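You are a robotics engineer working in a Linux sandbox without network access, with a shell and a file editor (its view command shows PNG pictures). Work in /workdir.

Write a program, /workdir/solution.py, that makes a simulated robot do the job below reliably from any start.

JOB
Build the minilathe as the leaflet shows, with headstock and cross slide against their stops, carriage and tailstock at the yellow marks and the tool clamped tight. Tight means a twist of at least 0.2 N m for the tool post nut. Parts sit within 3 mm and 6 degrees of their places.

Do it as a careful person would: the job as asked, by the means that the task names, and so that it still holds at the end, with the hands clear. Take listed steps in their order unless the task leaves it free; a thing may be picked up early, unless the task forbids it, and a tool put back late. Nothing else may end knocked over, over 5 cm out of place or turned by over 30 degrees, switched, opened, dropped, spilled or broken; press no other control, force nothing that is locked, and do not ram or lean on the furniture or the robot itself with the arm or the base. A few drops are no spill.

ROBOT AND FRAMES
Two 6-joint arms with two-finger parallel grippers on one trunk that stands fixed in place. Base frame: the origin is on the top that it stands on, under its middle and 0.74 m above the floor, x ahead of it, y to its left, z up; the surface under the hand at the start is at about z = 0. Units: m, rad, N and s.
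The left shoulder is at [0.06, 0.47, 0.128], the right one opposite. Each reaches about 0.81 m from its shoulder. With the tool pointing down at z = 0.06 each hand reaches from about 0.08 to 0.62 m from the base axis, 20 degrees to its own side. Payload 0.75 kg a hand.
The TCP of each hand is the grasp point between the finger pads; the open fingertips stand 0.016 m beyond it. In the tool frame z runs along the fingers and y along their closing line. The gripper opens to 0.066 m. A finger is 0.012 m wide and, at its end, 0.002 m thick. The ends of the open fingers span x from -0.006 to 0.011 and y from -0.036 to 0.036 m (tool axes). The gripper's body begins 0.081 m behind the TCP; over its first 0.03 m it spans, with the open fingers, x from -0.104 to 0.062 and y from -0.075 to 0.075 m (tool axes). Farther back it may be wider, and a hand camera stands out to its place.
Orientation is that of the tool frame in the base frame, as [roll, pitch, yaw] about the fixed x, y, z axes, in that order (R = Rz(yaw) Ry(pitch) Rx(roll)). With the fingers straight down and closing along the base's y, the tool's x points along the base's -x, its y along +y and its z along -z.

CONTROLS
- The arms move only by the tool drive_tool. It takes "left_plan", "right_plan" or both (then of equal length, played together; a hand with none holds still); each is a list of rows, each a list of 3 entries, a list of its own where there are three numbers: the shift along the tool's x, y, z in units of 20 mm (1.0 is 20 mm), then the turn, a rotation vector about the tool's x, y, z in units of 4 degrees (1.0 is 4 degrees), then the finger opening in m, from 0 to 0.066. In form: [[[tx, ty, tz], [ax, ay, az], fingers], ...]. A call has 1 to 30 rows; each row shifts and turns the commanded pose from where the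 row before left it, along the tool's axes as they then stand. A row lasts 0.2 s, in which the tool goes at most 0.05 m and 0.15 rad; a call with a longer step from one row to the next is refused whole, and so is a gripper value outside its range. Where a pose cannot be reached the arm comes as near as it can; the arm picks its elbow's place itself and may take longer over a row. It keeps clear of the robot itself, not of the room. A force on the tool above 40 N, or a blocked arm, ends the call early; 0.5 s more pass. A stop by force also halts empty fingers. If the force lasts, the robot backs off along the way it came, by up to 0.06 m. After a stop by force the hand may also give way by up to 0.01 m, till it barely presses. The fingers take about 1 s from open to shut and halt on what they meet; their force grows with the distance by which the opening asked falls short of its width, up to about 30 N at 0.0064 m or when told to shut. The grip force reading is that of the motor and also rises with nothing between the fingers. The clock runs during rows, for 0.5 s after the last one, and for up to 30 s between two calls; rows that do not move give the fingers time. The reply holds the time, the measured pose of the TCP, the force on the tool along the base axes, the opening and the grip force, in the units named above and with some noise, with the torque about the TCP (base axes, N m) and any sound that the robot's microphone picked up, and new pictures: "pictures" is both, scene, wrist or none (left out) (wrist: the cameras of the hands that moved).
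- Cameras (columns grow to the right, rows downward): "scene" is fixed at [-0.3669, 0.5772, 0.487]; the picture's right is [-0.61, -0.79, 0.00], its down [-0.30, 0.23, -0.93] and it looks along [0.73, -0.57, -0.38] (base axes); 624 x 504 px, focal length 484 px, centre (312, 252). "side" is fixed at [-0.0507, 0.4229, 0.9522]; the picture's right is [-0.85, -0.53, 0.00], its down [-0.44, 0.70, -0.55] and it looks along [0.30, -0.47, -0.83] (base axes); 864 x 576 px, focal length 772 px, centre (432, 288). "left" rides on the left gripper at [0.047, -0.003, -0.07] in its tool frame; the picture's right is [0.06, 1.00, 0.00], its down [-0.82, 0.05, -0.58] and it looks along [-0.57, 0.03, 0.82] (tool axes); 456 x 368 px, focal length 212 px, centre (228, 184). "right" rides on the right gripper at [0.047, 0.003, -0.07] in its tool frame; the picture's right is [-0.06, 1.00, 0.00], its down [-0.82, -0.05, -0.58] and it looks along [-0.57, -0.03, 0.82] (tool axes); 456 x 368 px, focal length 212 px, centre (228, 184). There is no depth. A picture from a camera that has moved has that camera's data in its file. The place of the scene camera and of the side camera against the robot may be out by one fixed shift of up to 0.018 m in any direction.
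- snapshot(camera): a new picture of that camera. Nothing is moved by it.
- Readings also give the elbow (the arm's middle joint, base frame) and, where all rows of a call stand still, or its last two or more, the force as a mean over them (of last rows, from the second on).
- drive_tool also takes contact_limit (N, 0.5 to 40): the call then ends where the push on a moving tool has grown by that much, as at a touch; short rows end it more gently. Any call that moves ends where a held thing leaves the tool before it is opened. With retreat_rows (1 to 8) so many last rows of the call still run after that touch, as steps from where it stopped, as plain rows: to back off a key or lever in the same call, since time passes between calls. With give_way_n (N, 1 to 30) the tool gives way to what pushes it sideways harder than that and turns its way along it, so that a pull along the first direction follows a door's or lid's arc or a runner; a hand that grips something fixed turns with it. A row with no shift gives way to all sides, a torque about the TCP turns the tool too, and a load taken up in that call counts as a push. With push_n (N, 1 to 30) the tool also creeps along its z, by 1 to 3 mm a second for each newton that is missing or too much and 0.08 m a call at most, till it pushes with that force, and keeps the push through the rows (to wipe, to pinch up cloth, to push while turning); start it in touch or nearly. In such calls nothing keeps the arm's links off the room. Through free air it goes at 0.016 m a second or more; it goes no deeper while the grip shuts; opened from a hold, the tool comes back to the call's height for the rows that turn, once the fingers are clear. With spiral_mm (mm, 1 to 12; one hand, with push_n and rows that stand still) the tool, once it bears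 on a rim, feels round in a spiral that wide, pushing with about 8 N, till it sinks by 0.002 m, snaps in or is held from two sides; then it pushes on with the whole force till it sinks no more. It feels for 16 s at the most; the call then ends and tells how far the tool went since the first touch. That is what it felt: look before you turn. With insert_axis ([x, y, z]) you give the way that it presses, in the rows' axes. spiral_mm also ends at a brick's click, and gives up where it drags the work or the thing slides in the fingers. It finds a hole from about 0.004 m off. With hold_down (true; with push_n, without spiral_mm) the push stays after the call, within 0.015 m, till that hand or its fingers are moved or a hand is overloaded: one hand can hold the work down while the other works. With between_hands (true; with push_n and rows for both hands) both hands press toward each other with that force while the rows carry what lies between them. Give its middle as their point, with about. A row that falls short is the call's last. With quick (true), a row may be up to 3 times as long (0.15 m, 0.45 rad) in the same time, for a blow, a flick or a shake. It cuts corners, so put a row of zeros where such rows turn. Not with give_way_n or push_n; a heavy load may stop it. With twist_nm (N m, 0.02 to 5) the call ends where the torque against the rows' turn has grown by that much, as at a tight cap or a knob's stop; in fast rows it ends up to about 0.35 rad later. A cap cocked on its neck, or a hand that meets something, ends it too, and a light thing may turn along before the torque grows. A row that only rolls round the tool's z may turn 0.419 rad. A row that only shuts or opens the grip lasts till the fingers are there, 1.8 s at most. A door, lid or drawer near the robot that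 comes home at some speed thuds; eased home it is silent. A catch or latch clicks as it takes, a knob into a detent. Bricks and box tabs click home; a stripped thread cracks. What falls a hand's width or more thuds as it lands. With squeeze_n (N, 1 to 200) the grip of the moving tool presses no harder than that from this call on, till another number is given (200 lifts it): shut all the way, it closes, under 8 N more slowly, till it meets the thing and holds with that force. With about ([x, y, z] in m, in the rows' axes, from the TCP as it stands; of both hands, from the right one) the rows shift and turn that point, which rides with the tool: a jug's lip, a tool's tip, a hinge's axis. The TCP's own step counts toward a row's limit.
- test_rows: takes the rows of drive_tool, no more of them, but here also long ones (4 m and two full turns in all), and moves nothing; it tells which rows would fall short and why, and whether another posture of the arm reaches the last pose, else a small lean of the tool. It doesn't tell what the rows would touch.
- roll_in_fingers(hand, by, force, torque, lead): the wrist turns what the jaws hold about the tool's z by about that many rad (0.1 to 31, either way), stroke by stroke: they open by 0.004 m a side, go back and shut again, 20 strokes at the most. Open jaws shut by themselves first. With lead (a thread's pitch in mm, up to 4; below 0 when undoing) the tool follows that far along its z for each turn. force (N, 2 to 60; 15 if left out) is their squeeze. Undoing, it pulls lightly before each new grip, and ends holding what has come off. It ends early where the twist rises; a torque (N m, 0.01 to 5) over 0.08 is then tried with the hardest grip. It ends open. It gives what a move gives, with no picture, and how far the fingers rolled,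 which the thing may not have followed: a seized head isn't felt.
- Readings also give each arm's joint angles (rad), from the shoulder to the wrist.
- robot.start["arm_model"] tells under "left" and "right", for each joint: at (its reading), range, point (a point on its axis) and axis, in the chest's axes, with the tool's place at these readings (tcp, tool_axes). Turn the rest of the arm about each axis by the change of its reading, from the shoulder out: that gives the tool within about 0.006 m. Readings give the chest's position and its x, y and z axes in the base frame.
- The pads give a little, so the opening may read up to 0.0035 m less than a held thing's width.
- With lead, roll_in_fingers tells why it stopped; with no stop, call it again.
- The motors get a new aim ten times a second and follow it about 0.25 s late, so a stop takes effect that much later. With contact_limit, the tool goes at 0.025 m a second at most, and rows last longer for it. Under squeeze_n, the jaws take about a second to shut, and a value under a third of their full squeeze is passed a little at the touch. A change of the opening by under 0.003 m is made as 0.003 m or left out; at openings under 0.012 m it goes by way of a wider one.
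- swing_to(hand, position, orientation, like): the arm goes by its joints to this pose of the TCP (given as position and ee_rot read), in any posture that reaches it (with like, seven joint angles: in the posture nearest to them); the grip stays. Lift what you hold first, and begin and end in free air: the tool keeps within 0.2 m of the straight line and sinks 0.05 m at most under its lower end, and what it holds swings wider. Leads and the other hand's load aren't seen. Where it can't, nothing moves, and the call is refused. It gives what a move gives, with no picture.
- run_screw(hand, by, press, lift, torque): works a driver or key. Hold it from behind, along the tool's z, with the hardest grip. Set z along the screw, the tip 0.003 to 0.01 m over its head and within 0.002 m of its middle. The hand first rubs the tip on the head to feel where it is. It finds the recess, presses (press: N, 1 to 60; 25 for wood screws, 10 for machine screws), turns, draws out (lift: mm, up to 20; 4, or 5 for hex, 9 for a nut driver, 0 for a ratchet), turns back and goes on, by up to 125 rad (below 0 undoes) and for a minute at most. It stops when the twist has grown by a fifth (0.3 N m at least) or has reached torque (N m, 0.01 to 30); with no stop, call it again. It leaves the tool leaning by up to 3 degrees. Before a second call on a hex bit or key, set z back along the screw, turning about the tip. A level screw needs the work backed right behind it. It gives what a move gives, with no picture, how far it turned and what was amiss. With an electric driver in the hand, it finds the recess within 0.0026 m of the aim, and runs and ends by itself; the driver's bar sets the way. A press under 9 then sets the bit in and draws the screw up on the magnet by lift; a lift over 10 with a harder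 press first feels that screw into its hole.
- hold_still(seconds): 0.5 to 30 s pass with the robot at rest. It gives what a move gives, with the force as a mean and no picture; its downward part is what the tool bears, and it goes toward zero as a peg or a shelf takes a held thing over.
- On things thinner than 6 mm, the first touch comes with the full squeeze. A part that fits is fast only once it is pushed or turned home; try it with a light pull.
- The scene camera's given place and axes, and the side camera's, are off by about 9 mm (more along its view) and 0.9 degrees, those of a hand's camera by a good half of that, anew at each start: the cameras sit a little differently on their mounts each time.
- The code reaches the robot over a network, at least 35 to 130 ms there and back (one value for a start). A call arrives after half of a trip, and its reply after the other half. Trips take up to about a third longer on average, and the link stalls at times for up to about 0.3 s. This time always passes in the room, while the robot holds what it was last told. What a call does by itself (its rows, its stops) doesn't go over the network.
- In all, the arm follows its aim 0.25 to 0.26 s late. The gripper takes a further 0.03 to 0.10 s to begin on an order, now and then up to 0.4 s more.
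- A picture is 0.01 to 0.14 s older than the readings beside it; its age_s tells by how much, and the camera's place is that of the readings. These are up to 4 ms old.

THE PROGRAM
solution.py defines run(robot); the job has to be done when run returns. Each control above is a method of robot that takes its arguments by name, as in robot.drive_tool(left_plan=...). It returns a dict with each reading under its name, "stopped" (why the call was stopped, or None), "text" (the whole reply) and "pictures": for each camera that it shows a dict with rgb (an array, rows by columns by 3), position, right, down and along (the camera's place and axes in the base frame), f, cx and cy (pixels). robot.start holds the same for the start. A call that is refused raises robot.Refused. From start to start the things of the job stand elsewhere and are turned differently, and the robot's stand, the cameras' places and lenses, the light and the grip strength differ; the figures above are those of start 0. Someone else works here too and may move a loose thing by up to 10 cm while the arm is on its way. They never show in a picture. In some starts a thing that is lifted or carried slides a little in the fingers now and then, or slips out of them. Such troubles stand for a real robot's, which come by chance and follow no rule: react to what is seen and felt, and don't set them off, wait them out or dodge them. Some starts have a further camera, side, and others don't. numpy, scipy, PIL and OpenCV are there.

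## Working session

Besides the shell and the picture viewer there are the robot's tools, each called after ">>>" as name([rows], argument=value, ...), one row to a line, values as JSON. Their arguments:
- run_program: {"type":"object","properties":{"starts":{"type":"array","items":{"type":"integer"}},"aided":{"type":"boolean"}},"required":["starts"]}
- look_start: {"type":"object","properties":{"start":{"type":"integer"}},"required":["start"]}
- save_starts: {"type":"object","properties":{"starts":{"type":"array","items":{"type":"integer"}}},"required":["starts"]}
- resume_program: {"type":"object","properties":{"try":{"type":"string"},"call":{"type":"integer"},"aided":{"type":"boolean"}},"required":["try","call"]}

Start 0 reads:
time: 0.0
left_position: [0.3955, 0.4697, 0.2034]
left_ee_rot: [3.14, -0.014, 3.141]
left_force: [-0.6, 0.3, -0.2]
left_moment: [-0.01, -0.05, 0.0]
left_gripper_width: 0.066
left_grasp_force: 0.0
left_joint angles: [0.002, -0.066, 0.0, 1.731, -0.002, 1.491, 0.002]
left_elbow: [0.0992, 0.4701, 0.4309]
right_position: [0.2979, -0.4649, 0.3132]
right_ee_rot: [3.141, -0.012, -3.138]
right_force: [-0.5, -1.0, 0.6]
right_moment: [0.03, -0.01, 0.01]
right_gripper_width: 0.066
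right_grasp_force: 0.1
right_joint angles: [0.021, -0.353, 0.0, 1.644, 0.0, 1.862, 0.017]
right_elbow: [0.012, -0.4709, 0.4301]
chest position: [-0.0001, 0.0001, 0.1279]
chest axes: [[1.0, 0.0, 0.0], [0.0, 1.0, 0.0], [0.0, 0.0, 1.0]]
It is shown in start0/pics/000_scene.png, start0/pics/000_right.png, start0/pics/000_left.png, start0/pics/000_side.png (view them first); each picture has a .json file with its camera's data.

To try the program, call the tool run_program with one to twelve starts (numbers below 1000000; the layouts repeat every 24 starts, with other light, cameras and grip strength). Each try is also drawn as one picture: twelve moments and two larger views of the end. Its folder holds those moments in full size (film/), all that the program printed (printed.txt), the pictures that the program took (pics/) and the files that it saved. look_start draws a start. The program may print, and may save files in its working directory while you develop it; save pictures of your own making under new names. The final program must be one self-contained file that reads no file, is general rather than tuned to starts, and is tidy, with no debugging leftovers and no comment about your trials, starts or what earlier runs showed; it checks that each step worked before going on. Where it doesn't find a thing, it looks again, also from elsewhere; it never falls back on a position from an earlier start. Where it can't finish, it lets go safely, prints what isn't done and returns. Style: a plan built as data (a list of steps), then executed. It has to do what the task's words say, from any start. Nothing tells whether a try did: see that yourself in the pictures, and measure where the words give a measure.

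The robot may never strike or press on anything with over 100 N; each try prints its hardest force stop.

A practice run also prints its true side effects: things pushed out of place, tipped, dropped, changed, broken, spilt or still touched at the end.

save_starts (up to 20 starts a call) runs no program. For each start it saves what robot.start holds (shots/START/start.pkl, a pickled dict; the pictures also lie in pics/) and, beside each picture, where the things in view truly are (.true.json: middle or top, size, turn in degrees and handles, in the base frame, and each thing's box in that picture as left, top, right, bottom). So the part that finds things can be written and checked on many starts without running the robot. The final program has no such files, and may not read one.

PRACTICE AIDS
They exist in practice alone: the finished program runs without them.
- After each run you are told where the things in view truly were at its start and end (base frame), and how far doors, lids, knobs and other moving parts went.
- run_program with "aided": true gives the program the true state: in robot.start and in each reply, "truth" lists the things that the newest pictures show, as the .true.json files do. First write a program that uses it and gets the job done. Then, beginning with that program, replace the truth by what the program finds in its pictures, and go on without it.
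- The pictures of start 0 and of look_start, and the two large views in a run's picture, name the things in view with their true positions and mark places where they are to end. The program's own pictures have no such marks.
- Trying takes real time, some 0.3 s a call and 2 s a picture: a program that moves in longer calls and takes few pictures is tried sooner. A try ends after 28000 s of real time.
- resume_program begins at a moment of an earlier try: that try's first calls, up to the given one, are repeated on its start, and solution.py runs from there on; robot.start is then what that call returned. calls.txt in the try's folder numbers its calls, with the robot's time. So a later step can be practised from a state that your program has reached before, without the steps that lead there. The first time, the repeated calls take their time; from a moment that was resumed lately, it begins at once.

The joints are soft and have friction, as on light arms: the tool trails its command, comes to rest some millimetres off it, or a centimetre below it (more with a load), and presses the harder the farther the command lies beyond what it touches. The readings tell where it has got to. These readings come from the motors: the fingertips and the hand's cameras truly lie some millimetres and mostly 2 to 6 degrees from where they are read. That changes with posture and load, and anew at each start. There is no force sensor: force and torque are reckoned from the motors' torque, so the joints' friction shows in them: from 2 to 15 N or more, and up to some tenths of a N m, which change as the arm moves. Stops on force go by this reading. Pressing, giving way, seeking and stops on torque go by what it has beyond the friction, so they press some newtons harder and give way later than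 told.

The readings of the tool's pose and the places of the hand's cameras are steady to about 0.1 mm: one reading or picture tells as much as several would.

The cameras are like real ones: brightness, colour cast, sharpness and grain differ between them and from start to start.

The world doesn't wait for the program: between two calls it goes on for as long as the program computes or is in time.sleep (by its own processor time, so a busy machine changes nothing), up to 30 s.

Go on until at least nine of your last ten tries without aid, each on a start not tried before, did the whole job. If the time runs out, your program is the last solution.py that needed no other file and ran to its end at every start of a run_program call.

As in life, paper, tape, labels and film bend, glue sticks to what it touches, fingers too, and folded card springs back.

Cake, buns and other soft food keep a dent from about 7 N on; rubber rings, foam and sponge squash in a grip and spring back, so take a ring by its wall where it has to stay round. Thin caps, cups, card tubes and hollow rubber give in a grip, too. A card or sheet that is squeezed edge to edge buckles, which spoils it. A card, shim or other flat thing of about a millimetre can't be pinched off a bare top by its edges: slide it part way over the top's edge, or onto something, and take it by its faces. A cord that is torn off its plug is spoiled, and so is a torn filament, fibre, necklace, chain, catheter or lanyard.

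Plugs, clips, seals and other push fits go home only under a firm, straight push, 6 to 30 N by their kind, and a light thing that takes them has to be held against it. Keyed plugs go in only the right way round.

```bash
cd /workdir; ls -laR . | head -60; cat start0/pics/*.json | head -150; nproc; free -g
```

```text
.:
total 16
drwxr-xr-x  4 agent agent 4096 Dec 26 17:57 .
drwxr-xr-x 22 root  root  4096 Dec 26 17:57 ..
drwxr-xr-x  2 agent agent 4096 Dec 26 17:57 pics
drwxr-xr-x  3 agent agent 4096 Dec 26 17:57 start0

./pics:
total 8
drwxr-xr-x 2 agent agent 4096 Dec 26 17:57 .
drwxr-xr-x 4 agent agent 4096 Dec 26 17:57 ..

./start0:
total 12
drwxr-xr-x 3 agent agent 4096 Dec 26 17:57 .
drwxr-xr-x 4 agent agent 4096 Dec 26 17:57 ..
drwxr-xr-x 2 agent agent 4096 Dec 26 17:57 pics

./start0/pics:
total 1628
drwxr-xr-x 2 agent agent   4096 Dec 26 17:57 .
drwxr-xr-x 3 agent agent   4096 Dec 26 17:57 ..
-rw-r--r-- 1 agent agent    196 Jan  1  1970 000_left.json
-rw-r--r-- 1 agent agent 230120 Jan  1  1970 000_left.png
-rw-r--r-- 1 agent agent    198 Jan  1  1970 000_right.json
-rw-r--r-- 1 agent agent 208881 Jan  1  1970 000_right.png
-rw-r--r-- 1 agent agent    198 Jan  1  1970 000_scene.json
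-rw-r--r-- 1 agent agent 439943 Jan  1  1970 000_scene.png
-rw-r--r-- 1 agent agent    199 Jan  1  1970 000_side.json
-rw-r--r-- 1 agent agent 754801 Jan  1  1970 000_side.png
{"position": [0.3498, 0.4665, 0.2735], "right": [-0.0595, 0.9982, 0.003], "down": [0.8238, 0.0474, 0.565], "along": [0.5638, 0.0361, -0.8251], "f": 211.7, "cx": 228.0, "cy": 184.0, "age_s": 0.018}{"position": [0.2498, -0.4614, 0.3835], "right": [0.057, 0.9984, 0.0003], "down": [0.8229, -0.0472, 0.5661], "along": [0.5653, -0.032, -0.8243], "f": 211.7, "cx": 228.0, "cy": 184.0, "age_s": 0.029}{"position": [-0.3669, 0.5772, 0.487], "right": [-0.6136, -0.7896, 0.0], "down": [-0.2977, 0.2313, -0.9262], "along": [0.7314, -0.5683, -0.377], "f": 484.3, "cx": 312.0, "cy": 252.0, "age_s": 0.127}{"position": [-0.0507, 0.4229, 0.9522], "right": [-0.846, -0.5331, 0.0], "down": [-0.4439, 0.7044, -0.5538], "along": [0.2953, -0.4686, -0.8326], "f": 771.8, "cx": 432.0, "cy": 288.0, "age_s": 0.069}2
               total        used        free      shared  buff/cache   available
Mem:               3           0           3           0           0           3
Swap:              0           0           0
```

View /workdir/start0/pics/000_scene.png

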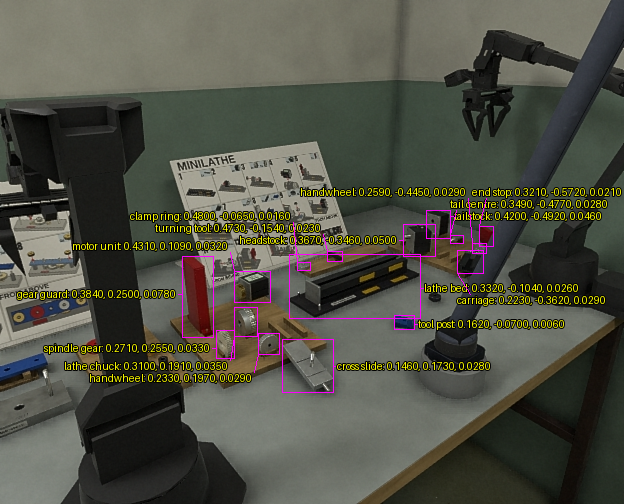

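View /workdir/start0/pics/000_side.png

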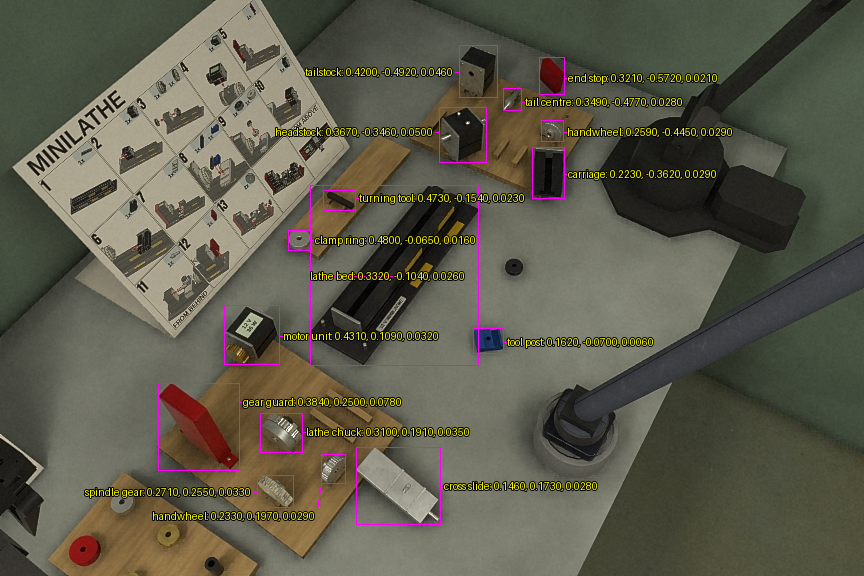

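View /workdir/start0/pics/000_left.png

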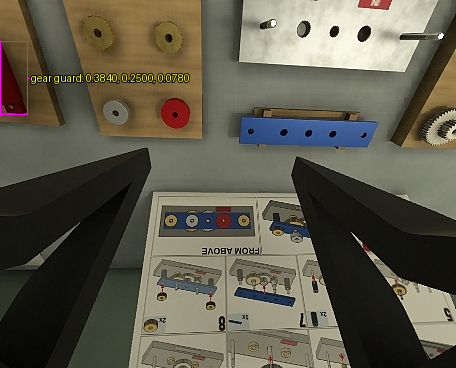

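View /workdir/start0/pics/000_right.png

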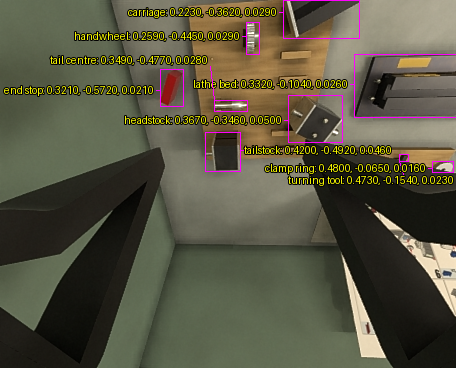

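>>> save_starts(starts=[0,1,2,3,4,5,6,7,8,9,10,11,12,13,14,15,16,17,18,19])

```text
shots/0: start.pkl, pics/000_scene.true.json, pics/000_right.true.json, pics/000_left.true.json, pics/000_side.true.json
shots/1: start.pkl, pics/000_scene.true.json, pics/000_right.true.json, pics/000_left.true.json, pics/000_side.true.json
shots/2: start.pkl, pics/000_scene.true.json, pics/000_right.true.json, pics/000_left.true.json, pics/000_side.true.json
shots/3: start.pkl, pics/000_scene.true.json, pics/000_right.true.json, pics/000_left.true.json, pics/000_side.true.json
shots/4: start.pkl, pics/000_scene.true.json, pics/000_right.true.json, pics/000_left.true.json, pics/000_side.true.json
shots/5: start.pkl, pics/000_scene.true.json, pics/000_right.true.json, pics/000_left.true.json, pics/000_side.true.json
shots/6: start.pkl, pics/000_scene.true.json, pics/000_right.true.json, pics/000_left.true.json, pics/000_side.true.json
shots/7: start.pkl, pics/000_scene.true.json, pics/000_right.true.json, pics/000_left.true.json, pics/000_side.true.json
shots/8: start.pkl, pics/000_scene.true.json, pics/000_right.true.json, pics/000_left.true.json, pics/000_side.true.json
shots/9: start.pkl, pics/000_scene.true.json, pics/000_right.true.json, pics/000_left.true.json, pics/000_side.true.json
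shots/10: start.pkl, pics/000_scene.true.json, pics/000_right.true.json, pics/000_left.true.json, pics/000_side.true.json
shots/11: start.pkl, pics/000_scene.true.json, pics/000_right.true.json, pics/000_left.true.json, pics/000_side.true.json
shots/12: start.pkl, pics/000_scene.true.json, pics/000_right.true.json, pics/000_left.true.json, pics/000_side.true.json
shots/13: start.pkl, pics/000_scene.true.json, pics/000_right.true.json, pics/000_left.true.json, pics/000_side.true.json
shots/14: start.pkl, pics/000_scene.true.json, pics/000_right.true.json, pics/000_left.true.json, pics/000_side.true.json
shots/15: start.pkl, pics/000_scene.true.json, pics/000_right.true.json, pics/000_left.true.json, pics/000_side.true.json
shots/16: start.pkl, pics/000_scene.true.json, pics/000_right.true.json, pics/000_left.true.json, pics/000_side.true.json
shots/17: start.pkl, pics/000_scene.true.json, pics/000_right.true.json, pics/000_left.true.json, pics/000_side.true.json
shots/18: start.pkl, pics/000_scene.true.json, pics/000_right.true.json, pics/000_left.true.json, pics/000_side.true.json
shots/19: start.pkl, pics/000_scene.true.json, pics/000_right.true.json, pics/000_left.true.json, pics/000_side.true.json
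```

>>> look_start(start=1)

```text
time: 0.0
left_position: [0.3955, 0.471, 0.2034]
left_ee_rot: [-3.14, -0.012, -3.142]
left_force: [-0.1, -0.4, -0.8]
left_moment: [-0.02, 0.02, -0.01]
left_gripper_width: 0.066
left_grasp_force: 0.0
left_joint angles: [-0.003, -0.066, 0.0, 1.731, 0.002, 1.491, -0.003]
left_elbow: [0.0988, 0.4701, 0.4309]
right_position: [0.3042, -0.3284, 0.3514]
right_ee_rot: [-3.134, -0.01, -3.142]
right_force: [-0.3, 0.0, 0.0]
right_moment: [0.02, 0.0, -0.02]
right_gripper_width: 0.066
right_grasp_force: 0.1
right_joint angles: [0.525, -0.168, 0.0, 1.337, 0.0, 1.986, 0.525]
right_elbow: [0.0678, -0.4661, 0.434]
chest position: [0.0, -0.0, 0.128]
chest axes: [[1.0, 0.0004, 0.0], [-0.0004, 1.0, 0.0], [0.0, 0.0, 1.0]]
pictures: runs/002_start1/pics/000_scene.png, runs/002_start1/pics/000_right.png, runs/002_start1/pics/000_left.png, runs/002_start1/pics/000_side.png
```

```bash
cd /workdir; ls -R shots/0 runs; cat shots/0/pics/000_side.true.json; echo; cat shots/0/pics/000_scene.true.json; python3 -c "
import pickle
d=pickle.load(open('shots/0/start.pkl','rb'))
for k,v in d.items():
    if k=='pictures':
        for c,p in v.items(): print(c,{a:(b.shape if a=='rgb' else b) for a,b in p.items()})
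    else: print(k,v)
"; python3 --version; pip list 2>/dev/null; which gcc g++ cc clang
```

```text
runs:
002_start1

runs/002_start1:
pics

runs/002_start1/pics:
000_left.json
000_left.png
000_right.json
000_right.png
000_scene.json
000_scene.png
000_side.json
000_side.png

shots/0:
pics
start.pkl

shots/0/pics:
000_left.json
000_left.png
000_left.true.json
000_right.json
000_right.png
000_right.true.json
000_scene.json
000_scene.png
000_scene.true.json
000_side.json
000_side.png
000_side.true.json
{"time_s": 0.0, "things": [{"name": "lathe bed", "centre": [0.332, -0.104, 0.026], "size": [0.312, 0.09, 0.052], "yaw": -90.0, "tilt": 0, "foot_top_z": [0.0, 0.052], "box": [310, 185, 478, 365]}, {"name": "headstock", "centre": [0.367, -0.346, 0.05], "size": [0.082, 0.046, 0.076], "yaw": 64.0, "tilt": 0, "foot_top_z": [0.012, 0.088], "box": [439, 107, 486, 162]}, {"name": "spindle gear", "centre": [0.271, 0.255, 0.033], "size": [0.042, 0.042, 0.015], "yaw": -86.0, "tilt": 90, "foot_top_z": [0.012, 0.054], "box": [257, 475, 293, 507]}, {"name": "motor unit", "centre": [0.431, 0.109, 0.032], "size": [0.066, 0.044, 0.04], "yaw": -88.0, "tilt": 0, "foot_top_z": [0.012, 0.052], "box": [224, 305, 279, 364]}, {"name": "gear guard", "centre": [0.384, 0.25, 0.078], "size": [0.021, 0.085, 0.131], "yaw": -93.0, "tilt": 0, "foot_top_z": [0.012, 0.143], "box": [158, 383, 239, 470]}, {"name": "lathe chuck", "centre": [0.31, 0.191, 0.035], "size": [0.046, 0.046, 0.03], "yaw": -100.0, "tilt": 90, "foot_top_z": [0.012, 0.059], "box": [260, 413, 302, 452]}, {"name": "carriage", "centre": [0.223, -0.362, 0.029], "size": [0.044, 0.08, 0.033], "yaw": -155.0, "tilt": 0, "foot_top_z": [0.012, 0.045], "box": [532, 147, 564, 198]}, {"name": "cross slide", "centre": [0.146, 0.173, 0.028], "size": [0.036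, 0.115, 0.051], "yaw": -95.0, "tilt": 12, "foot_top_z": [-0.009, 0.065], "box": [356, 447, 440, 524]}, {"name": "tool post", "centre": [0.162, -0.07, 0.006], "size": [0.036, 0.03, 0.012], "yaw": 40.0, "tilt": 0, "foot_top_z": [0.0, 0.012], "box": [473, 328, 503, 353]}, {"name": "turning tool", "centre": [0.473, -0.154, 0.023], "size": [0.008, 0.054, 0.008], "yaw": -91.0, "tilt": 0, "foot_top_z": [0.019, 0.027], "box": [323, 190, 355, 210]}, {"name": "clamp ring", "centre": [0.48, -0.065, 0.016], "size": [0.031, 0.031, 0.008], "yaw": -146.0, "tilt": 0, "foot_top_z": [0.012, 0.02], "box": [288, 230, 311, 250]}, {"name": "tailstock", "centre": [0.42, -0.492, 0.046], "size": [0.059, 0.046, 0.067], "yaw": -89.0, "tilt": 0, "foot_top_z": [0.013, 0.08], "box": [459, 45, 497, 97]}, {"name": "tail centre", "centre": [0.349, -0.477, 0.028], "size": [0.015, 0.015, 0.054], "yaw": 91.0, "tilt": 90, "foot_top_z": [0.02, 0.036], "box": [503, 88, 521, 110]}, {"name": "end stop", "centre": [0.321, -0.572, 0.021], "size": [0.014, 0.046, 0.042], "yaw": -117.0, "tilt": 0, "foot_top_z": [0.0, 0.042], "box": [539, 57, 564, 94]}, {"name": "handwheel", "centre": [0.233, 0.197, 0.029], "size": [0.035, 0.035, 0.016], "yaw": -93.0, "tilt": 90, "foot_top_z": [0.012, 0.047], "box": [321, 454, 345, 483]}, {"name": "handwheel", "centre": [0.259, -0.445, 0.029], "size": [0.035, 0.035, 0.016], "yaw": -94.0, "tilt": 90, "foot_top_z": [0.012, 0.047], "box": [541, 120, 563, 141]}]}
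{"time_s": 0.0, "things": [{"name": "lathe bed", "centre": [0.332, -0.104, 0.026], "size": [0.312, 0.09, 0.052], "yaw": -90.0, "tilt": 0, "foot_top_z": [0.0, 0.052], "box": [289, 254, 420, 318]}, {"name": "headstock", "centre": [0.367, -0.346, 0.05], "size": [0.082, 0.046, 0.076], "yaw": 64.0, "tilt": 0, "foot_top_z": [0.012, 0.088], "box": [403, 224, 435, 256]}, {"name": "spindle gear", "centre": [0.271, 0.255, 0.033], "size": [0.042, 0.042, 0.015], "yaw": -86.0, "tilt": 90, "foot_top_z": [0.012, 0.054], "box": [216, 330, 234, 358]}, {"name": "motor unit", "centre": [0.431, 0.109, 0.032], "size": [0.066, 0.044, 0.04], "yaw": -88.0, "tilt": 0, "foot_top_z": [0.012, 0.052], "box": [234, 271, 270, 302]}, {"name": "gear guard", "centre": [0.384, 0.25, 0.078], "size": [0.021, 0.085, 0.131], "yaw": -93.0, "tilt": 0, "foot_top_z": [0.012, 0.143], "box": [182, 256, 213, 337]}, {"name": "lathe chuck", "centre": [0.31, 0.191, 0.035], "size": [0.046, 0.046, 0.03], "yaw": -100.0, "tilt": 90, "foot_top_z": [0.012, 0.059], "box": [234, 307, 257, 336]}, {"name": "carriage", "centre": [0.223, -0.362, 0.029], "size": [0.044, 0.08, 0.033], "yaw": -155.0, "tilt": 0, "foot_top_z": [0.012, 0.045], "box": [457, 250, 483, 273]}, {"name": "cross slide", "centre": [0.146, 0.173, 0.028], "size": [0.036, 0.115, 0.051], "yaw": -95.0, "tilt": 12, "foot_top_z": [-0.009, 0.065], "box": [282, 339, 333, 392]}, {"name": "tool post", "centre": [0.162, -0.07, 0.006], "size": [0.036, 0.03, 0.012], "yaw": 40.0, "tilt": 0, "foot_top_z": [0.0, 0.012], "box": [394, 315, 414, 329]}, {"name": "turning tool", "centre": [0.473, -0.154, 0.023], "size": [0.008, 0.054, 0.008], "yaw": -91.0, "tilt": 0, "foot_top_z": [0.019, 0.027], "box": [327, 251, 342, 261]}, {"name": "clamp ring", "centre": [0.48, -0.065, 0.016], "size":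 [0.031, 0.031, 0.008], "yaw": -146.0, "tilt": 0, "foot_top_z": [0.012, 0.02], "box": [297, 262, 310, 270]}, {"name": "tailstock", "centre": [0.42, -0.492, 0.046], "size": [0.059, 0.046, 0.067], "yaw": -89.0, "tilt": 0, "foot_top_z": [0.013, 0.08], "box": [426, 210, 450, 238]}, {"name": "tail centre", "centre": [0.349, -0.477, 0.028], "size": [0.015, 0.015, 0.054], "yaw": 91.0, "tilt": 90, "foot_top_z": [0.02, 0.036], "box": [450, 235, 463, 243]}, {"name": "end stop", "centre": [0.321, -0.572, 0.021], "size": [0.014, 0.046, 0.042], "yaw": -117.0, "tilt": 0, "foot_top_z": [0.0, 0.042], "box": [479, 226, 493, 246]}, {"name": "handwheel", "centre": [0.233, 0.197, 0.029], "size": [0.035, 0.035, 0.016], "yaw": -93.0, "tilt": 90, "foot_top_z": [0.012, 0.047], "box": [258, 333, 279, 354]}, {"name": "handwheel", "centre": [0.259, -0.445, 0.029], "size": [0.035, 0.035, 0.016], "yaw": -94.0, "tilt": 90, "foot_top_z": [0.012, 0.047], "box": [472, 243, 486, 253]}]}stopped None
text time: 0.0
left_position: [0.3955, 0.4697, 0.2034]
left_ee_rot: [3.14, -0.014, 3.141]
left_force: [-0.6, 0.3, -0.2]
left_moment: [-0.01, -0.05, 0.0]
left_gripper_width: 0.066
left_grasp_force: 0.0
left_joint angles: [0.002, -0.066, 0.0, 1.731, -0.002, 1.491, 0.002]
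left_elbow: [0.0992, 0.4701, 0.4309]
right_position: [0.2979, -0.4649, 0.3132]
right_ee_rot: [3.141, -0.012, -3.138]
right_force: [-0.5, -1.0, 0.6]
right_moment: [0.03, -0.01, 0.01]
right_gripper_width: 0.066
right_grasp_force: 0.1
right_joint angles: [0.021, -0.353, 0.0, 1.644, 0.0, 1.862, 0.017]
right_elbow: [0.012, -0.4709, 0.4301]
chest position: [-0.0001, 0.0001, 0.1279]
chest axes: [[1.0, 0.0, 0.0], [0.0, 1.0, 0.0], [0.0, 0.0, 1.0]]
time 0.0
left_position [0.3955, 0.4697, 0.2034]
left_ee_rot [3.14, -0.014, 3.141]
left_force [-0.6, 0.3, -0.2]
left_moment [-0.01, -0.05, 0.0]
left_gripper_width 0.066
left_grasp_force 0.0
left_joint angles [0.002, -0.066, 0.0, 1.731, -0.002, 1.491, 0.002]
left_elbow [0.0992, 0.4701, 0.4309]
right_position [0.2979, -0.4649, 0.3132]
right_ee_rot [3.141, -0.012, -3.138]
right_force [-0.5, -1.0, 0.6]
right_moment [0.03, -0.01, 0.01]
right_gripper_width 0.066
right_grasp_force 0.1
right_joint angles [0.021, -0.353, 0.0, 1.644, 0.0, 1.862, 0.017]
right_elbow [0.012, -0.4709, 0.4301]
chest position [-0.0001, 0.0001, 0.1279]
chest axes [[1.0, 0.0, 0.0], [0.0, 1.0, 0.0], [0.0, 0.0, 1.0]]
scene {'position': array([-0.3669,  0.5772,  0.487 ]), 'right': array([-0.6136, -0.7896,  0.    ]), 'down': array([-0.2977,  0.2313, -0.9262]), 'along': array([ 0.7314, -0.5683, -0.377 ]), 'f': 484.3, 'cx': 312.0, 'cy': 252.0, 'age_s': 0.127, 'rgb': (504, 624, 3)}
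right {'position': array([ 0.2498, -0.4614,  0.3835]), 'right': array([5.700e-02, 9.984e-01, 3.000e-04]), 'down': array([ 0.8229, -0.0472,  0.5661]), 'along': array([ 0.5653, -0.032 , -0.8243]), 'f': 211.7, 'cx': 228.0, 'cy': 184.0, 'age_s': 0.029, 'rgb': (368, 456, 3)}
left {'position': array([0.3498, 0.4665, 0.2735]), 'right': array([-0.0595,  0.9982,  0.003 ]), 'down': array([0.8238, 0.0474, 0.565 ]), 'along': array([ 0.5638,  0.0361, -0.8251]), 'f': 211.7, 'cx': 228.0, 'cy': 184.0, 'age_s': 0.018, 'rgb': (368, 456, 3)}
side {'position': array([-0.0507,  0.4229,  0.9522]), 'right': array([-0.846 , -0.5331,  0.    ]), 'down': array([-0.4439,  0.7044, -0.5538]), 'along': array([ 0.2953, -0.4686, -0.8326]), 'f': 771.8, 'cx': 432.0, 'cy': 288.0, 'age_s': 0.069, 'rgb': (576, 864, 3)}
arm_model {'left': {'at': [0.00244, -0.0665, 0.0, 1.73172, -0.00175, 1.49069, 0.00122], 'range': [[-3.05433, 3.05433], [-1.81514, 1.22173], [0.0, 0.0], [0.03491, 3.10669], [-3.05433, 3.05433], [-1.8326, 2.19911], [-3.05433, 3.05433]], 'point': [[0.06, 0.47, -0.048], [0.06, 0.47, 0.0], [0.06, 0.47, 0.0], [0.0995, 0.4699, 0.3033], [0.2986, 0.4694, 0.2845], [0.3981, 0.4692, 0.2751], [0.3966, 0.4694, 0.1703]], 'axis': [[0.0, 0.0, -1.0], [0.0024, 1.0, 0.0], [0.0, 0.0, 0.0], [0.0024, 1.0, 0.0], [-0.9955, 0.0024, 0.0942], [0.0025, 1.0, 0.0017], [0.0142, -0.0018, 0.9999]], 'slides': [False, False, False, False, False, False, False], 'tcp': [0.3954, 0.4696, 0.0753], 'tool_axes': [[-0.9999, 0.0005, 0.0134], [0.0005, 1.0, 0.0018], [-0.0134, 0.0018, -0.9999]]}, 'right': {'at': [0.02094, -0.35291, 0.0, 1.6441, 0.00052, 1.86296, 0.01763], 'range': [[-3.05433, 3.05433], [-1.81514, 1.22173], [0.0, 0.0], [0.03491, 3.10669], [-3.05433, 3.05433], [-1.8326, 2.19911], [-3.05433, 3.05433]], 'point': [[0.06, -0.47,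 -0.048], [0.06, -0.47, 0.0], [0.06, -0.47, 0.0], [0.0122, -0.471, 0.3021], [0.2044, -0.467, 0.3573], [0.3005, -0.4649, 0.3849], [0.2992, -0.4649, 0.2802]], 'axis': [[0.0, 0.0, 1.0], [-0.021, 0.9998, 0.0], [0.0, 0.0, 0.0], [-0.021, 0.9998, 0.0], [0.9609, 0.0202, 0.276], [-0.0212, 0.9998, 0.0006], [-0.0126, 0.0003, -0.9999]], 'slides': [False, False, False, False, False, False, False], 'tcp': [0.2981, -0.4649, 0.1852], 'tool_axes': [[-0.9999, -0.0028, 0.0118], [-0.0028, 1.0, 0.0003], [-0.0118, 0.0003, -0.9999]]}}
Python 3.13.15which: no gcc in (/usr/local/sbin:/usr/local/bin:/usr/sbin:/usr/bin:/sbin:/bin)
which: no g++ in (/usr/local/sbin:/usr/local/bin:/usr/sbin:/usr/bin:/sbin:/bin)
which: no cc in (/usr/local/sbin:/usr/local/bin:/usr/sbin:/usr/bin:/sbin:/bin)
which: no clang in (/usr/local/sbin:/usr/local/bin:/usr/sbin:/usr/bin:/sbin:/bin)
```

View /workdir/runs/002_start1/pics/000_side.png

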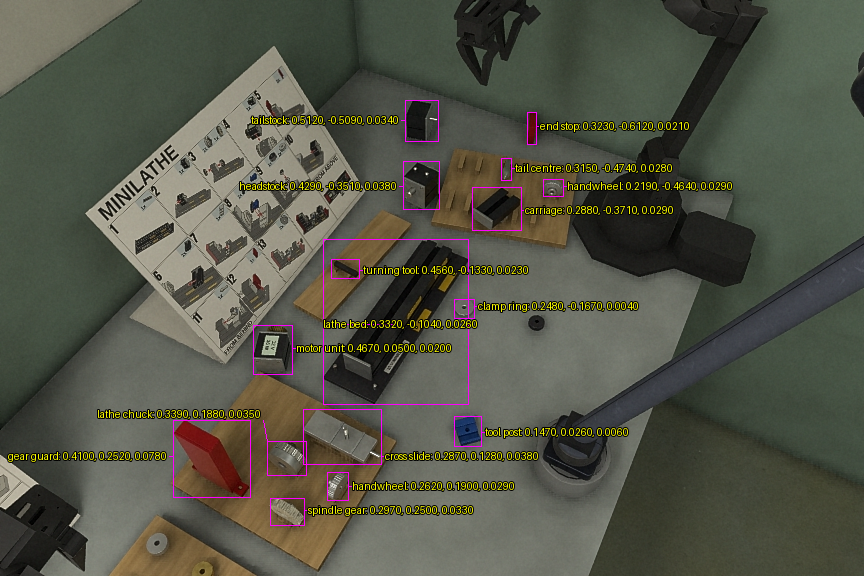

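View /workdir/runs/002_start1/pics/000_scene.png

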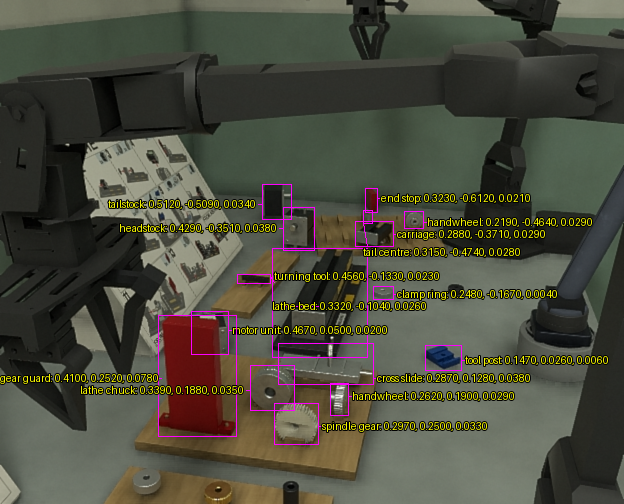

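>>> save_starts(starts=[20,21,22,23,24,25,26,27,28,29,30,31,32,33,34,35,36,37,38,39])

```text
shots/20: start.pkl, pics/000_scene.true.json, pics/000_right.true.json, pics/000_left.true.json, pics/000_side.true.json
shots/21: start.pkl, pics/000_scene.true.json, pics/000_right.true.json, pics/000_left.true.json, pics/000_side.true.json
shots/22: start.pkl, pics/000_scene.true.json, pics/000_right.true.json, pics/000_left.true.json, pics/000_side.true.json
shots/23: start.pkl, pics/000_scene.true.json, pics/000_right.true.json, pics/000_left.true.json, pics/000_side.true.json
shots/24: start.pkl, pics/000_scene.true.json, pics/000_right.true.json, pics/000_left.true.json, pics/000_side.true.json
shots/25: start.pkl, pics/000_scene.true.json, pics/000_right.true.json, pics/000_left.true.json, pics/000_side.true.json
shots/26: start.pkl, pics/000_scene.true.json, pics/000_right.true.json, pics/000_left.true.json, pics/000_side.true.json
shots/27: start.pkl, pics/000_scene.true.json, pics/000_right.true.json, pics/000_left.true.json, pics/000_side.true.json
shots/28: start.pkl, pics/000_scene.true.json, pics/000_right.true.json, pics/000_left.true.json, pics/000_side.true.json
shots/29: start.pkl, pics/000_scene.true.json, pics/000_right.true.json, pics/000_left.true.json, pics/000_side.true.json
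shots/30: start.pkl, pics/000_scene.true.json, pics/000_right.true.json, pics/000_left.true.json, pics/000_side.true.json
shots/31: start.pkl, pics/000_scene.true.json, pics/000_right.true.json, pics/000_left.true.json, pics/000_side.true.json
shots/32: start.pkl, pics/000_scene.true.json, pics/000_right.true.json, pics/000_left.true.json, pics/000_side.true.json
shots/33: start.pkl, pics/000_scene.true.json, pics/000_right.true.json, pics/000_left.true.json, pics/000_side.true.json
shots/34: start.pkl, pics/000_scene.true.json, pics/000_right.true.json, pics/000_left.true.json, pics/000_side.true.json
shots/35: start.pkl, pics/000_scene.true.json, pics/000_right.true.json, pics/000_left.true.json, pics/000_side.true.json
shots/36: start.pkl, pics/000_scene.true.json, pics/000_right.true.json, pics/000_left.true.json, pics/000_side.true.json
shots/37: start.pkl, pics/000_scene.true.json, pics/000_right.true.json, pics/000_left.true.json, pics/000_side.true.json
shots/38: start.pkl, pics/000_scene.true.json, pics/000_right.true.json, pics/000_left.true.json, pics/000_side.true.json
shots/39: start.pkl, pics/000_scene.true.json, pics/000_right.true.json, pics/000_left.true.json, pics/000_side.true.json
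```

```bash
cd /workdir; python3 -c "
import numpy, scipy, cv2, PIL; print(numpy.__version__, scipy.__version__, cv2.__version__, PIL.__version__)
import pkgutil; print([m.name for m in pkgutil.iter_modules() if 'site' in str(m.module_finder)])
"
cat > tr.py <<'E'
import json,glob,collections,pickle,sys
T=collections.defaultdict(list)
for s in range(26):
    seen={}
    for f in glob.glob(f'shots/{s}/pics/*.true.json'):
        for t in json.load(open(f))['things']:
            seen[(t['name'],tuple(t['centre']))]=t
    for k,t in seen.items(): T[t['name']].append((s,t))
for n,l in T.items():
    print(n, set(tuple(t['size']) for s,t in l))
    print('  '+' | '.join(f"{s}: {t['centre'][0]*1000:.0f},{t['centre'][1]*1000:.0f},{t['centre'][2]*1000:.0f} y{t['yaw']:.0f}"+(f" t{t['tilt']}" if t['tilt'] else '') for s,t in l))
E
python3 tr.py
```

```text
2.3.5 1.16.1 4.12.0 12.3.0
['OpenGL', 'PIL', 'absl', 'etils', 'fsspec', 'glfw', 'importlib_resources', 'mujoco', 'numpy', 'scipy', 'typing_extensions', 'zipp']
lathe bed {(0.312, 0.09, 0.052)}
  0: 332,-104,26 y-90 | 1: 332,-104,26 y-90 | 2: 332,-104,26 y-90 | 3: 332,-154,26 y-90 | 4: 168,-266,26 y178 | 5: 207,-229,26 y-23 | 6: 229,-166,26 y73 | 7: 294,-109,26 y92 | 8: 201,-153,26 y-123 | 9: 332,-104,26 y-90 | 10: 354,-84,26 y91 | 11: 255,-76,26 y-46 | 12: 282,-54,26 y-90 | 13: 185,-241,26 y3 | 14: 332,-104,26 y-90 | 15: 220,-116,26 y88 | 16: 231,-152,26 y-35 | 17: 212,-150,26 y-84 | 18: 306,-41,26 y92 | 19: 332,-54,26 y-90 | 20: 242,-59,26 y-172 | 21: 282,-154,26 y-90 | 22: 332,-54,26 y-90 | 23: 266,-106,26 y-98 | 24: 332,-104,26 y-90 | 25: 332,-104,26 y-90
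headstock {(0.082, 0.046, 0.076)}
  0: 367,-346,50 y64 | 1: 429,-351,38 y85 | 2: 423,-477,50 y-50 | 3: 465,-460,38 y3 t1 | 4: 538,-405,38 y-170 | 5: 427,-397,51 y-90 | 6: 431,-425,38 y-87 t1 | 7: 426,-427,50 y-176 | 8: 379,-496,50 y-92 | 9: 454,-461,38 y-13 | 10: 451,-284,40 y-92 t54 | 11: 503,-395,35 y-9 t67 | 12: 345,-328,50 y-48 t1 | 13: 544,-417,38 y157 | 14: 504,-341,23 y-71 t90 | 15: 537,-426,38 y22 | 16: 500,-408,38 y-34 | 17: 453,-351,35 y-163 t68 | 18: 410,-267,38 y-112 t2 | 19: 342,-358,51 y-108 t1 | 20: 466,-307,23 y-93 t90 | 21: 317,-437,50 y-177 | 22: 566,-429,23 y76 t90 | 23: 493,-365,38 y-69 t1 | 24: 367,-346,50 y64 | 25: 429,-351,38 y85
spindle gear {(0.042, 0.042, 0.015)}
  0: 271,255,33 y-86 t90 | 1: 297,250,33 y-92 t90 | 2: 291,244,33 y-89 t90 | 3: 254,210,33 y-89 t90 | 4: 191,225,33 y-97 t90 | 5: 325,271,33 y-94 t90 | 6: 220,241,33 y-80 t90 | 7: 287,245,33 y-96 t90 | 8: 247,200,33 y-90 t90 | 9: 287,257,33 y-83 t90 | 10: 310,266,33 y-83 t90 | 11: 297,300,33 y-90 t90 | 12: 247,300,33 y-85 t90 | 13: 319,257,33 y-90 t90 | 14: 297,249,33 y-90 t90 | 15: 265,261,33 y-97 t90 | 16: 272,264,33 y-86 t90 | 17: 303,206,33 y-97 t90 | 18: 248,309,33 y-83 t90 | 19: 317,286,33 y-90 t90 | 20: 178,258,33 y-62 t90 | 21: 284,190,33 y-75 t90 | 22: 289,310,33 y-89 t90 | 23: 297,300,33 y-94 t90 | 24: 271,255,33 y-86 t90 | 25: 297,250,33 y-92 t90
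motor unit {(0.066, 0.044, 0.04)}
  0: 431,109,32 y-88 | 1: 467,50,20 y115 | 2: 414,165,32 y37 | 3: 444,128,28 y38 t13 | 4: 315,34,27 y61 t22 | 5: 199,187,20 y-87 | 6: 385,157,32 y-93 | 7: 185,286,24 y-13 t15 | 8: 470,94,20 y21 | 9: 475,146,27 y150 t19 | 10: 464,136,32 y-77 | 11: 520,222,20 y-17 | 12: 437,144,26 y155 t21 | 13: 271,60,20 y171 | 14: 519,177,20 y153 | 15: 370,175,32 y17 | 16: 466,137,26 y119 t14 | 17: 211,76,27 y77 t18 | 18: 425,137,26 y161 t15 | 19: 514,323,20 y95 | 20: 420,179,23 y-42 t6 | 21: 454,111,32 y90 | 22: 425,163,32 y94 | 23: 198,269,26 y134 t18 | 24: 431,109,32 y-88 | 25: 467,50,20 y115
gear guard {(0.021, 0.085, 0.131)}
  0: 384,250,78 y-93 | 1: 410,252,78 y-90 | 2: 404,239,78 y-93 | 3: 367,213,78 y-89 | 4: 304,214,78 y-97 | 5: 438,266,78 y-94 | 6: 333,245,78 y-89 | 7: 400,245,78 y-91 | 8: 360,202,78 y-90 | 9: 400,260,78 y-89 | 10: 423,272,78 y-88 | 11: 410,302,78 y-90 | 12: 360,302,78 y-90 | 13: 432,261,78 y-89 | 14: 410,252,78 y-90 | 15: 375,236,78 y-104 | 16: 385,266,78 y-90 | 17: 416,205,78 y-91 | 18: 361,319,78 y-86 | 19: 430,288,78 y-90 | 20: 280,307,78 y-65 | 21: 396,204,78 y-84 | 22: 402,308,78 y-92 | 23: 410,302,78 y-90 | 24: 384,251,78 y-93 | 25: 410,252,78 y-90
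lathe chuck {(0.046, 0.046, 0.03)}
  0: 310,191,35 y-100 t90 | 1: 339,188,35 y-91 t90 | 2: 329,180,35 y-98 t90 | 3: 297,149,35 y-92 t90 | 4: 226,159,35 y-99 t90 | 5: 363,207,35 y-96 t90 | 6: 263,180,35 y-96 t90 | 7: 327,183,35 y-92 t90 | 8: 289,138,35 y-92 t90 | 9: 330,196,35 y-95 t90 | 10: 354,206,35 y-93 t90 | 11: 339,238,35 y-92 t90 | 12: 289,238,35 y-95 t90 | 13: 362,196,35 y-90 t90 | 14: 339,188,35 y-92 t90 | 15: 291,191,35 y-109 t90 | 16: 313,203,35 y-95 t90 | 17: 343,143,35 y-91 t90 | 18: 294,251,35 y-90 t90 | 19: 359,224,35 y-92 t90 | 20: 242,220,35 y-69 t90 | 21: 332,133,35 y-90 t90 | 22: 329,247,35 y-96 t90 | 23: 339,238,35 y-90 t90 | 24: 310,191,35 y-100 t90 | 25: 339,188,35 y-91 t90
carriage {(0.044, 0.08, 0.033)}
  0: 223,-362,29 y-155 | 1: 288,-371,29 y-15 t1 | 2: 233,-345,22 y88 t24 | 3: 333,-480,29 y2 | 4: 275,-407,29 y-90 | 5: 307,-393,29 y-90 | 6: 249,-402,29 y-90 | 7: 233,-356,29 y-89 t1 | 8: 293,-427,29 y158 t1 | 9: 316,-398,29 y-152 t1 | 10: 355,-330,17 y-172 t2 | 11: 320,-275,26 y-51 t31 | 12: 206,-302,29 y-81 | 13: 398,-439,29 y-137 t2 | 14: 281,-345,24 y155 t25 | 15: 323,-357,17 y-109 t1 | 16: 293,-359,29 y-159 t1 | 17: 216,-369,28 y18 t33 | 18: 229,-300,29 y51 t1 | 19: 249,-287,17 y-2 t3 | 20: 254,-311,29 y-86 | 21: 201,-385,25 y-160 t27 | 22: 375,-272,17 y164 t2 | 23: 351,-347,29 y-23 t2 | 24: 223,-362,29 y-155 | 25: 288,-371,29 y-15 t1
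cross slide {(0.036, 0.115, 0.051)}
  0: 146,173,28 y-95 t12 | 1: 287,128,38 y-90 | 2: 274,123,38 y-93 | 3: 193,43,38 y2 | 4: 105,110,38 y97 t14 | 5: 317,82,23 y-119 t57 | 6: 228,54,26 y-103 | 7: 159,90,26 y-20 | 8: 132,81,26 y9 | 9: 185,116,26 y164 | 10: 236,68,26 y-178 | 11: 175,188,26 y-27 | 12: 119,184,26 y163 | 13: 312,135,38 y-89 | 14: 188,73,26 y-177 | 15: 289,105,38 y-113 t1 | 16: 192,80,26 y57 | 17: 344,48,38 y-44 t2 | 18: 152,121,26 y30 | 19: 157,178,26 y-96 | 20: 241,83,23 y-69 t57 | 21: 117,89,26 y-29 | 22: 229,147,37 y-14 t2 | 23: 163,156,26 y-85 | 24: 146,173,28 y-95 t12 | 25: 287,128,38 y-90
tool post {(0.036, 0.03, 0.012)}
  0: 162,-70,6 y40 | 1: 147,26,6 y-46 | 2: 166,-204,6 y161 | 3: 445,11,6 y139 | 4: 155,-87,6 y-53 | 5: 154,47,6 y-46 | 6: 356,-21,6 y7 | 7: 495,-312,6 y-110 | 8: 417,-311,18 y20 | 9: 223,-242,6 y16 | 10: 509,-171,14 y70 t26 | 11: 364,106,6 y-3 | 12: 419,77,6 y-48 | 13: 384,25,6 y-147 | 14: 428,15,13 y6 t31 | 15: 316,-162,6 y99 | 16: 496,29,6 y92 | 17: 388,-111,6 y-123 | 18: 126,-207,6 y59 | 19: 232,-26,6 y9 | 20: 165,-175,6 y100 | 21: 145,-261,6 y-92 | 22: 488,-198,18 y114 | 23: 622,194,6 y-171 | 24: 162,-70,6 y40 | 25: 147,26,6 y-46
turning tool {(0.008, 0.054, 0.008)}
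  0: 473,-154,23 y-91 | 1: 456,-133,23 y-95 | 2: 463,-177,23 y-87 | 3: 474,-175,23 y-93 | 4: 441,-103,23 y-83 | 5: 476,-153,23 y-85 | 6: 428,-96,23 y-91 | 7: 418,-105,23 y-74 | 8: 412,-216,23 y-93 | 9: 448,-85,23 y-90 | 10: 474,-104,23 y-97 | 11: 460,-7,23 y-92 | 12: 410,-52,23 y-90 | 13: 452,-143,23 y-85 | 14: 449,-90,23 y-86 | 15: 411,-55,23 y-81 | 16: 455,-87,23 y-91 | 17: 467,-147,23 y-93 | 18: 412,-26,23 y-91 | 19: 445,-124,23 y-95 | 20: 460,-52,23 y-90 | 21: 390,-152,23 y-89 | 22: 460,-53,23 y-85 | 23: 460,-52,23 y-90 | 24: 473,-154,23 y-91 | 25: 456,-133,23 y-95
clamp ring {(0.031, 0.031, 0.008)}
  0: 480,-65,16 y-146 | 1: 248,-167,4 y146 | 2: 243,-139,4 y149 | 3: 233,-63,4 y-4 | 4: 414,-292,4 y7 | 5: 308,11,4 y143 | 6: 446,-280,4 y-48 | 7: 567,-482,4 y113 | 8: 479,-466,4 y-102 | 9: 351,-297,4 y80 | 10: 255,-226,4 y-120 | 11: 138,-270,4 y103 | 12: 102,-79,4 y-123 | 13: 366,-56,4 y94 | 14: 233,-29,4 y-87 | 15: 445,-191,16 y113 | 16: 321,18,4 y-176 | 17: 374,-206,4 y131 | 18: 209,-169,4 y-36 | 19: 436,-261,16 y-168 | 20: 334,-208,4 y126 | 21: 433,-358,4 y-118 | 22: 245,-113,4 y88 | 23: 432,-243,4 y118 | 24: 480,-65,16 y-146 | 25: 248,-167,4 y146
tailstock {(0.059, 0.046, 0.067)}
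  0: 420,-492,46 y-89 | 1: 512,-509,34 y-167 | 2: 332,-599,34 y141 | 3: 540,-572,30 y173 t90 | 4: 381,-447,46 y151 t1 | 5: 498,-423,34 y-89 | 6: 452,-561,34 y-97 | 7: 359,-585,25 y1 t90 | 8: 356,-643,34 y-48 | 9: 426,-596,23 y-67 t70 | 10: 515,-506,34 y106 | 11: 449,-532,34 y-77 | 12: 392,-432,46 y-93 | 13: 456,-585,34 y-137 | 14: 431,-581,34 y-40 t2 | 15: 466,-603,23 y-171 t90 | 16: 377,-444,46 y-5 | 17: 415,-630,34 y14 | 18: 487,-410,34 y-60 | 19: 525,-390,34 y58 | 20: 296,-534,23 y9 t90 | 21: 375,-645,23 y5 t90 | 22: 421,-523,34 y-10 t1 | 23: 456,-535,34 y21 | 24: 420,-491,46 y-89 | 25: 512,-509,34 y-167
tail centre {(0.015, 0.015, 0.054)}
  0: 349,-477,28 y91 t90 | 1: 315,-474,28 y105 t90 | 2: 352,-510,28 y89 t90 | 3: 355,-568,28 y106 t90 | 4: 325,-504,28 y90 t90 | 5: 357,-491,28 y90 t90 | 6: 300,-499,28 y90 t90 | 7: 335,-455,28 y84 t90 | 8: 299,-534,28 y90 t90 | 9: 296,-492,28 y85 t90 | 10: 351,-490,28 y89 t90 | 11: 338,-431,28 y88 t90 | 12: 323,-412,28 y87 t90 | 13: 323,-485,28 y91 t90 | 14: 338,-501,28 y93 t90 | 15: 356,-526,28 y101 t90 | 16: 325,-519,28 y68 t90 | 17: 316,-506,28 y99 t90 | 18: 307,-441,28 y90 t90 | 19: 306,-449,28 y88 t90 | 20: 310,-406,28 y94 t90 | 21: 301,-541,28 y90 t90 | 22: 386,-439,28 y78 t90 | 23: 357,-441,28 y90 t90 | 24: 350,-477,28 y91 t90 | 25: 315,-474,28 y105 t90
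end stop {(0.014, 0.046, 0.042)}
  0: 321,-572,21 y-117 | 1: 323,-612,21 y-158 | 2: 193,-546,21 y12 | 3: 417,-638,13 y-74 t98 | 4: 384,-591,21 y-73 | 5: 401,-592,21 y-150 | 6: 348,-594,21 y-108 | 7: 231,-602,21 y-63 | 8: 190,-574,33 y-173 | 9: 267,-601,21 y125 | 10: 249,-567,7 y90 t90 | 11: 219,-452,33 y132 | 12: 206,-531,21 y-25 | 13: 271,-553,29 y-177 t25 | 14: 233,-554,33 y-121 | 15: 250,-572,33 y-156 | 16: 266,-546,33 y-8 | 17: 313,-630,21 y160 | 18: 256,-523,21 y18 | 19: 265,-413,33 y166 | 20: 238,-541,21 y72 | 21: 179,-636,21 y-47 | 22: 190,-408,21 y161 | 23: 255,-441,33 y-107 | 24: 321,-572,21 y-117 | 25: 323,-612,21 y-158
handwheel {(0.035, 0.035, 0.016)}
  0: 233,197,29 y-93 t90 | 0: 259,-445,29 y-94 t90 | 1: 262,190,29 y-90 t90 | 1: 219,-464,29 y-75 t90 | 2: 253,186,29 y-93 t90 | 2: 262,-476,29 y-98 t90 | 3: 220,150,29 y-89 t90 | 3: 259,-561,29 y-80 t90 | 4: 150,170,29 y-97 t90 | 4: 235,-471,29 y-94 t90 | 5: 286,214,29 y-94 t90 | 5: 267,-457,29 y-97 t90 | 6: 186,181,29 y-89 t90 | 6: 209,-466,29 y-91 t90 | 7: 250,186,29 y-91 t90 | 7: 248,-412,29 y-102 t90 | 8: 212,140,29 y-90 t90 | 8: 208,-501,29 y-98 t90 | 9: 253,198,29 y-89 t90 | 9: 209,-451,29 y-95 t90 | 10: 277,205,29 y-88 t90 | 10: 262,-454,29 y-90 t90 | 11: 262,240,29 y-90 t90 | 11: 250,-393,29 y-90 t90 | 12: 212,240,29 y-90 t90 | 12: 235,-373,29 y-99 t90 | 13: 285,197,29 y-89 t90 | 13: 233,-452,29 y-92 t90 | 14: 262,190,29 y-90 t90 | 14: 246,-471,29 y-88 t90 | 15: 216,212,29 y-104 t90 | 15: 261,-510,29 y-78 t90 | 16: 236,205,29 y-90 t90 | 16: 254,-454,29 y-110 t90 | 17: 266,147,29 y-91 t90 | 17: 222,-487,29 y-78 t90 | 18: 217,248,29 y-86 t90 | 18: 217,-407,29 y-92 t90 | 19: 282,226,29 y-90 t90 | 19: 218,-411,29 y-96 t90 | 20: 171,190,29 y-65 t90 | 20: 218,-377,29 y-85 t90 | 21: 256,127,29 y-84 t90 | 21: 211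,-508,29 y-89 t90 | 22: 252,252,29 y-92 t90 | 22: 306,-386,29 y-104 t90 | 23: 262,240,29 y-90 t90 | 23: 267,-407,29 y-93 t90 | 24: 233,197,29 y-93 t90 | 24: 259,-445,29 y-94 t90 | 25: 262,190,29 y-90 t90 | 25: 219,-464,29 y-75 t90
```

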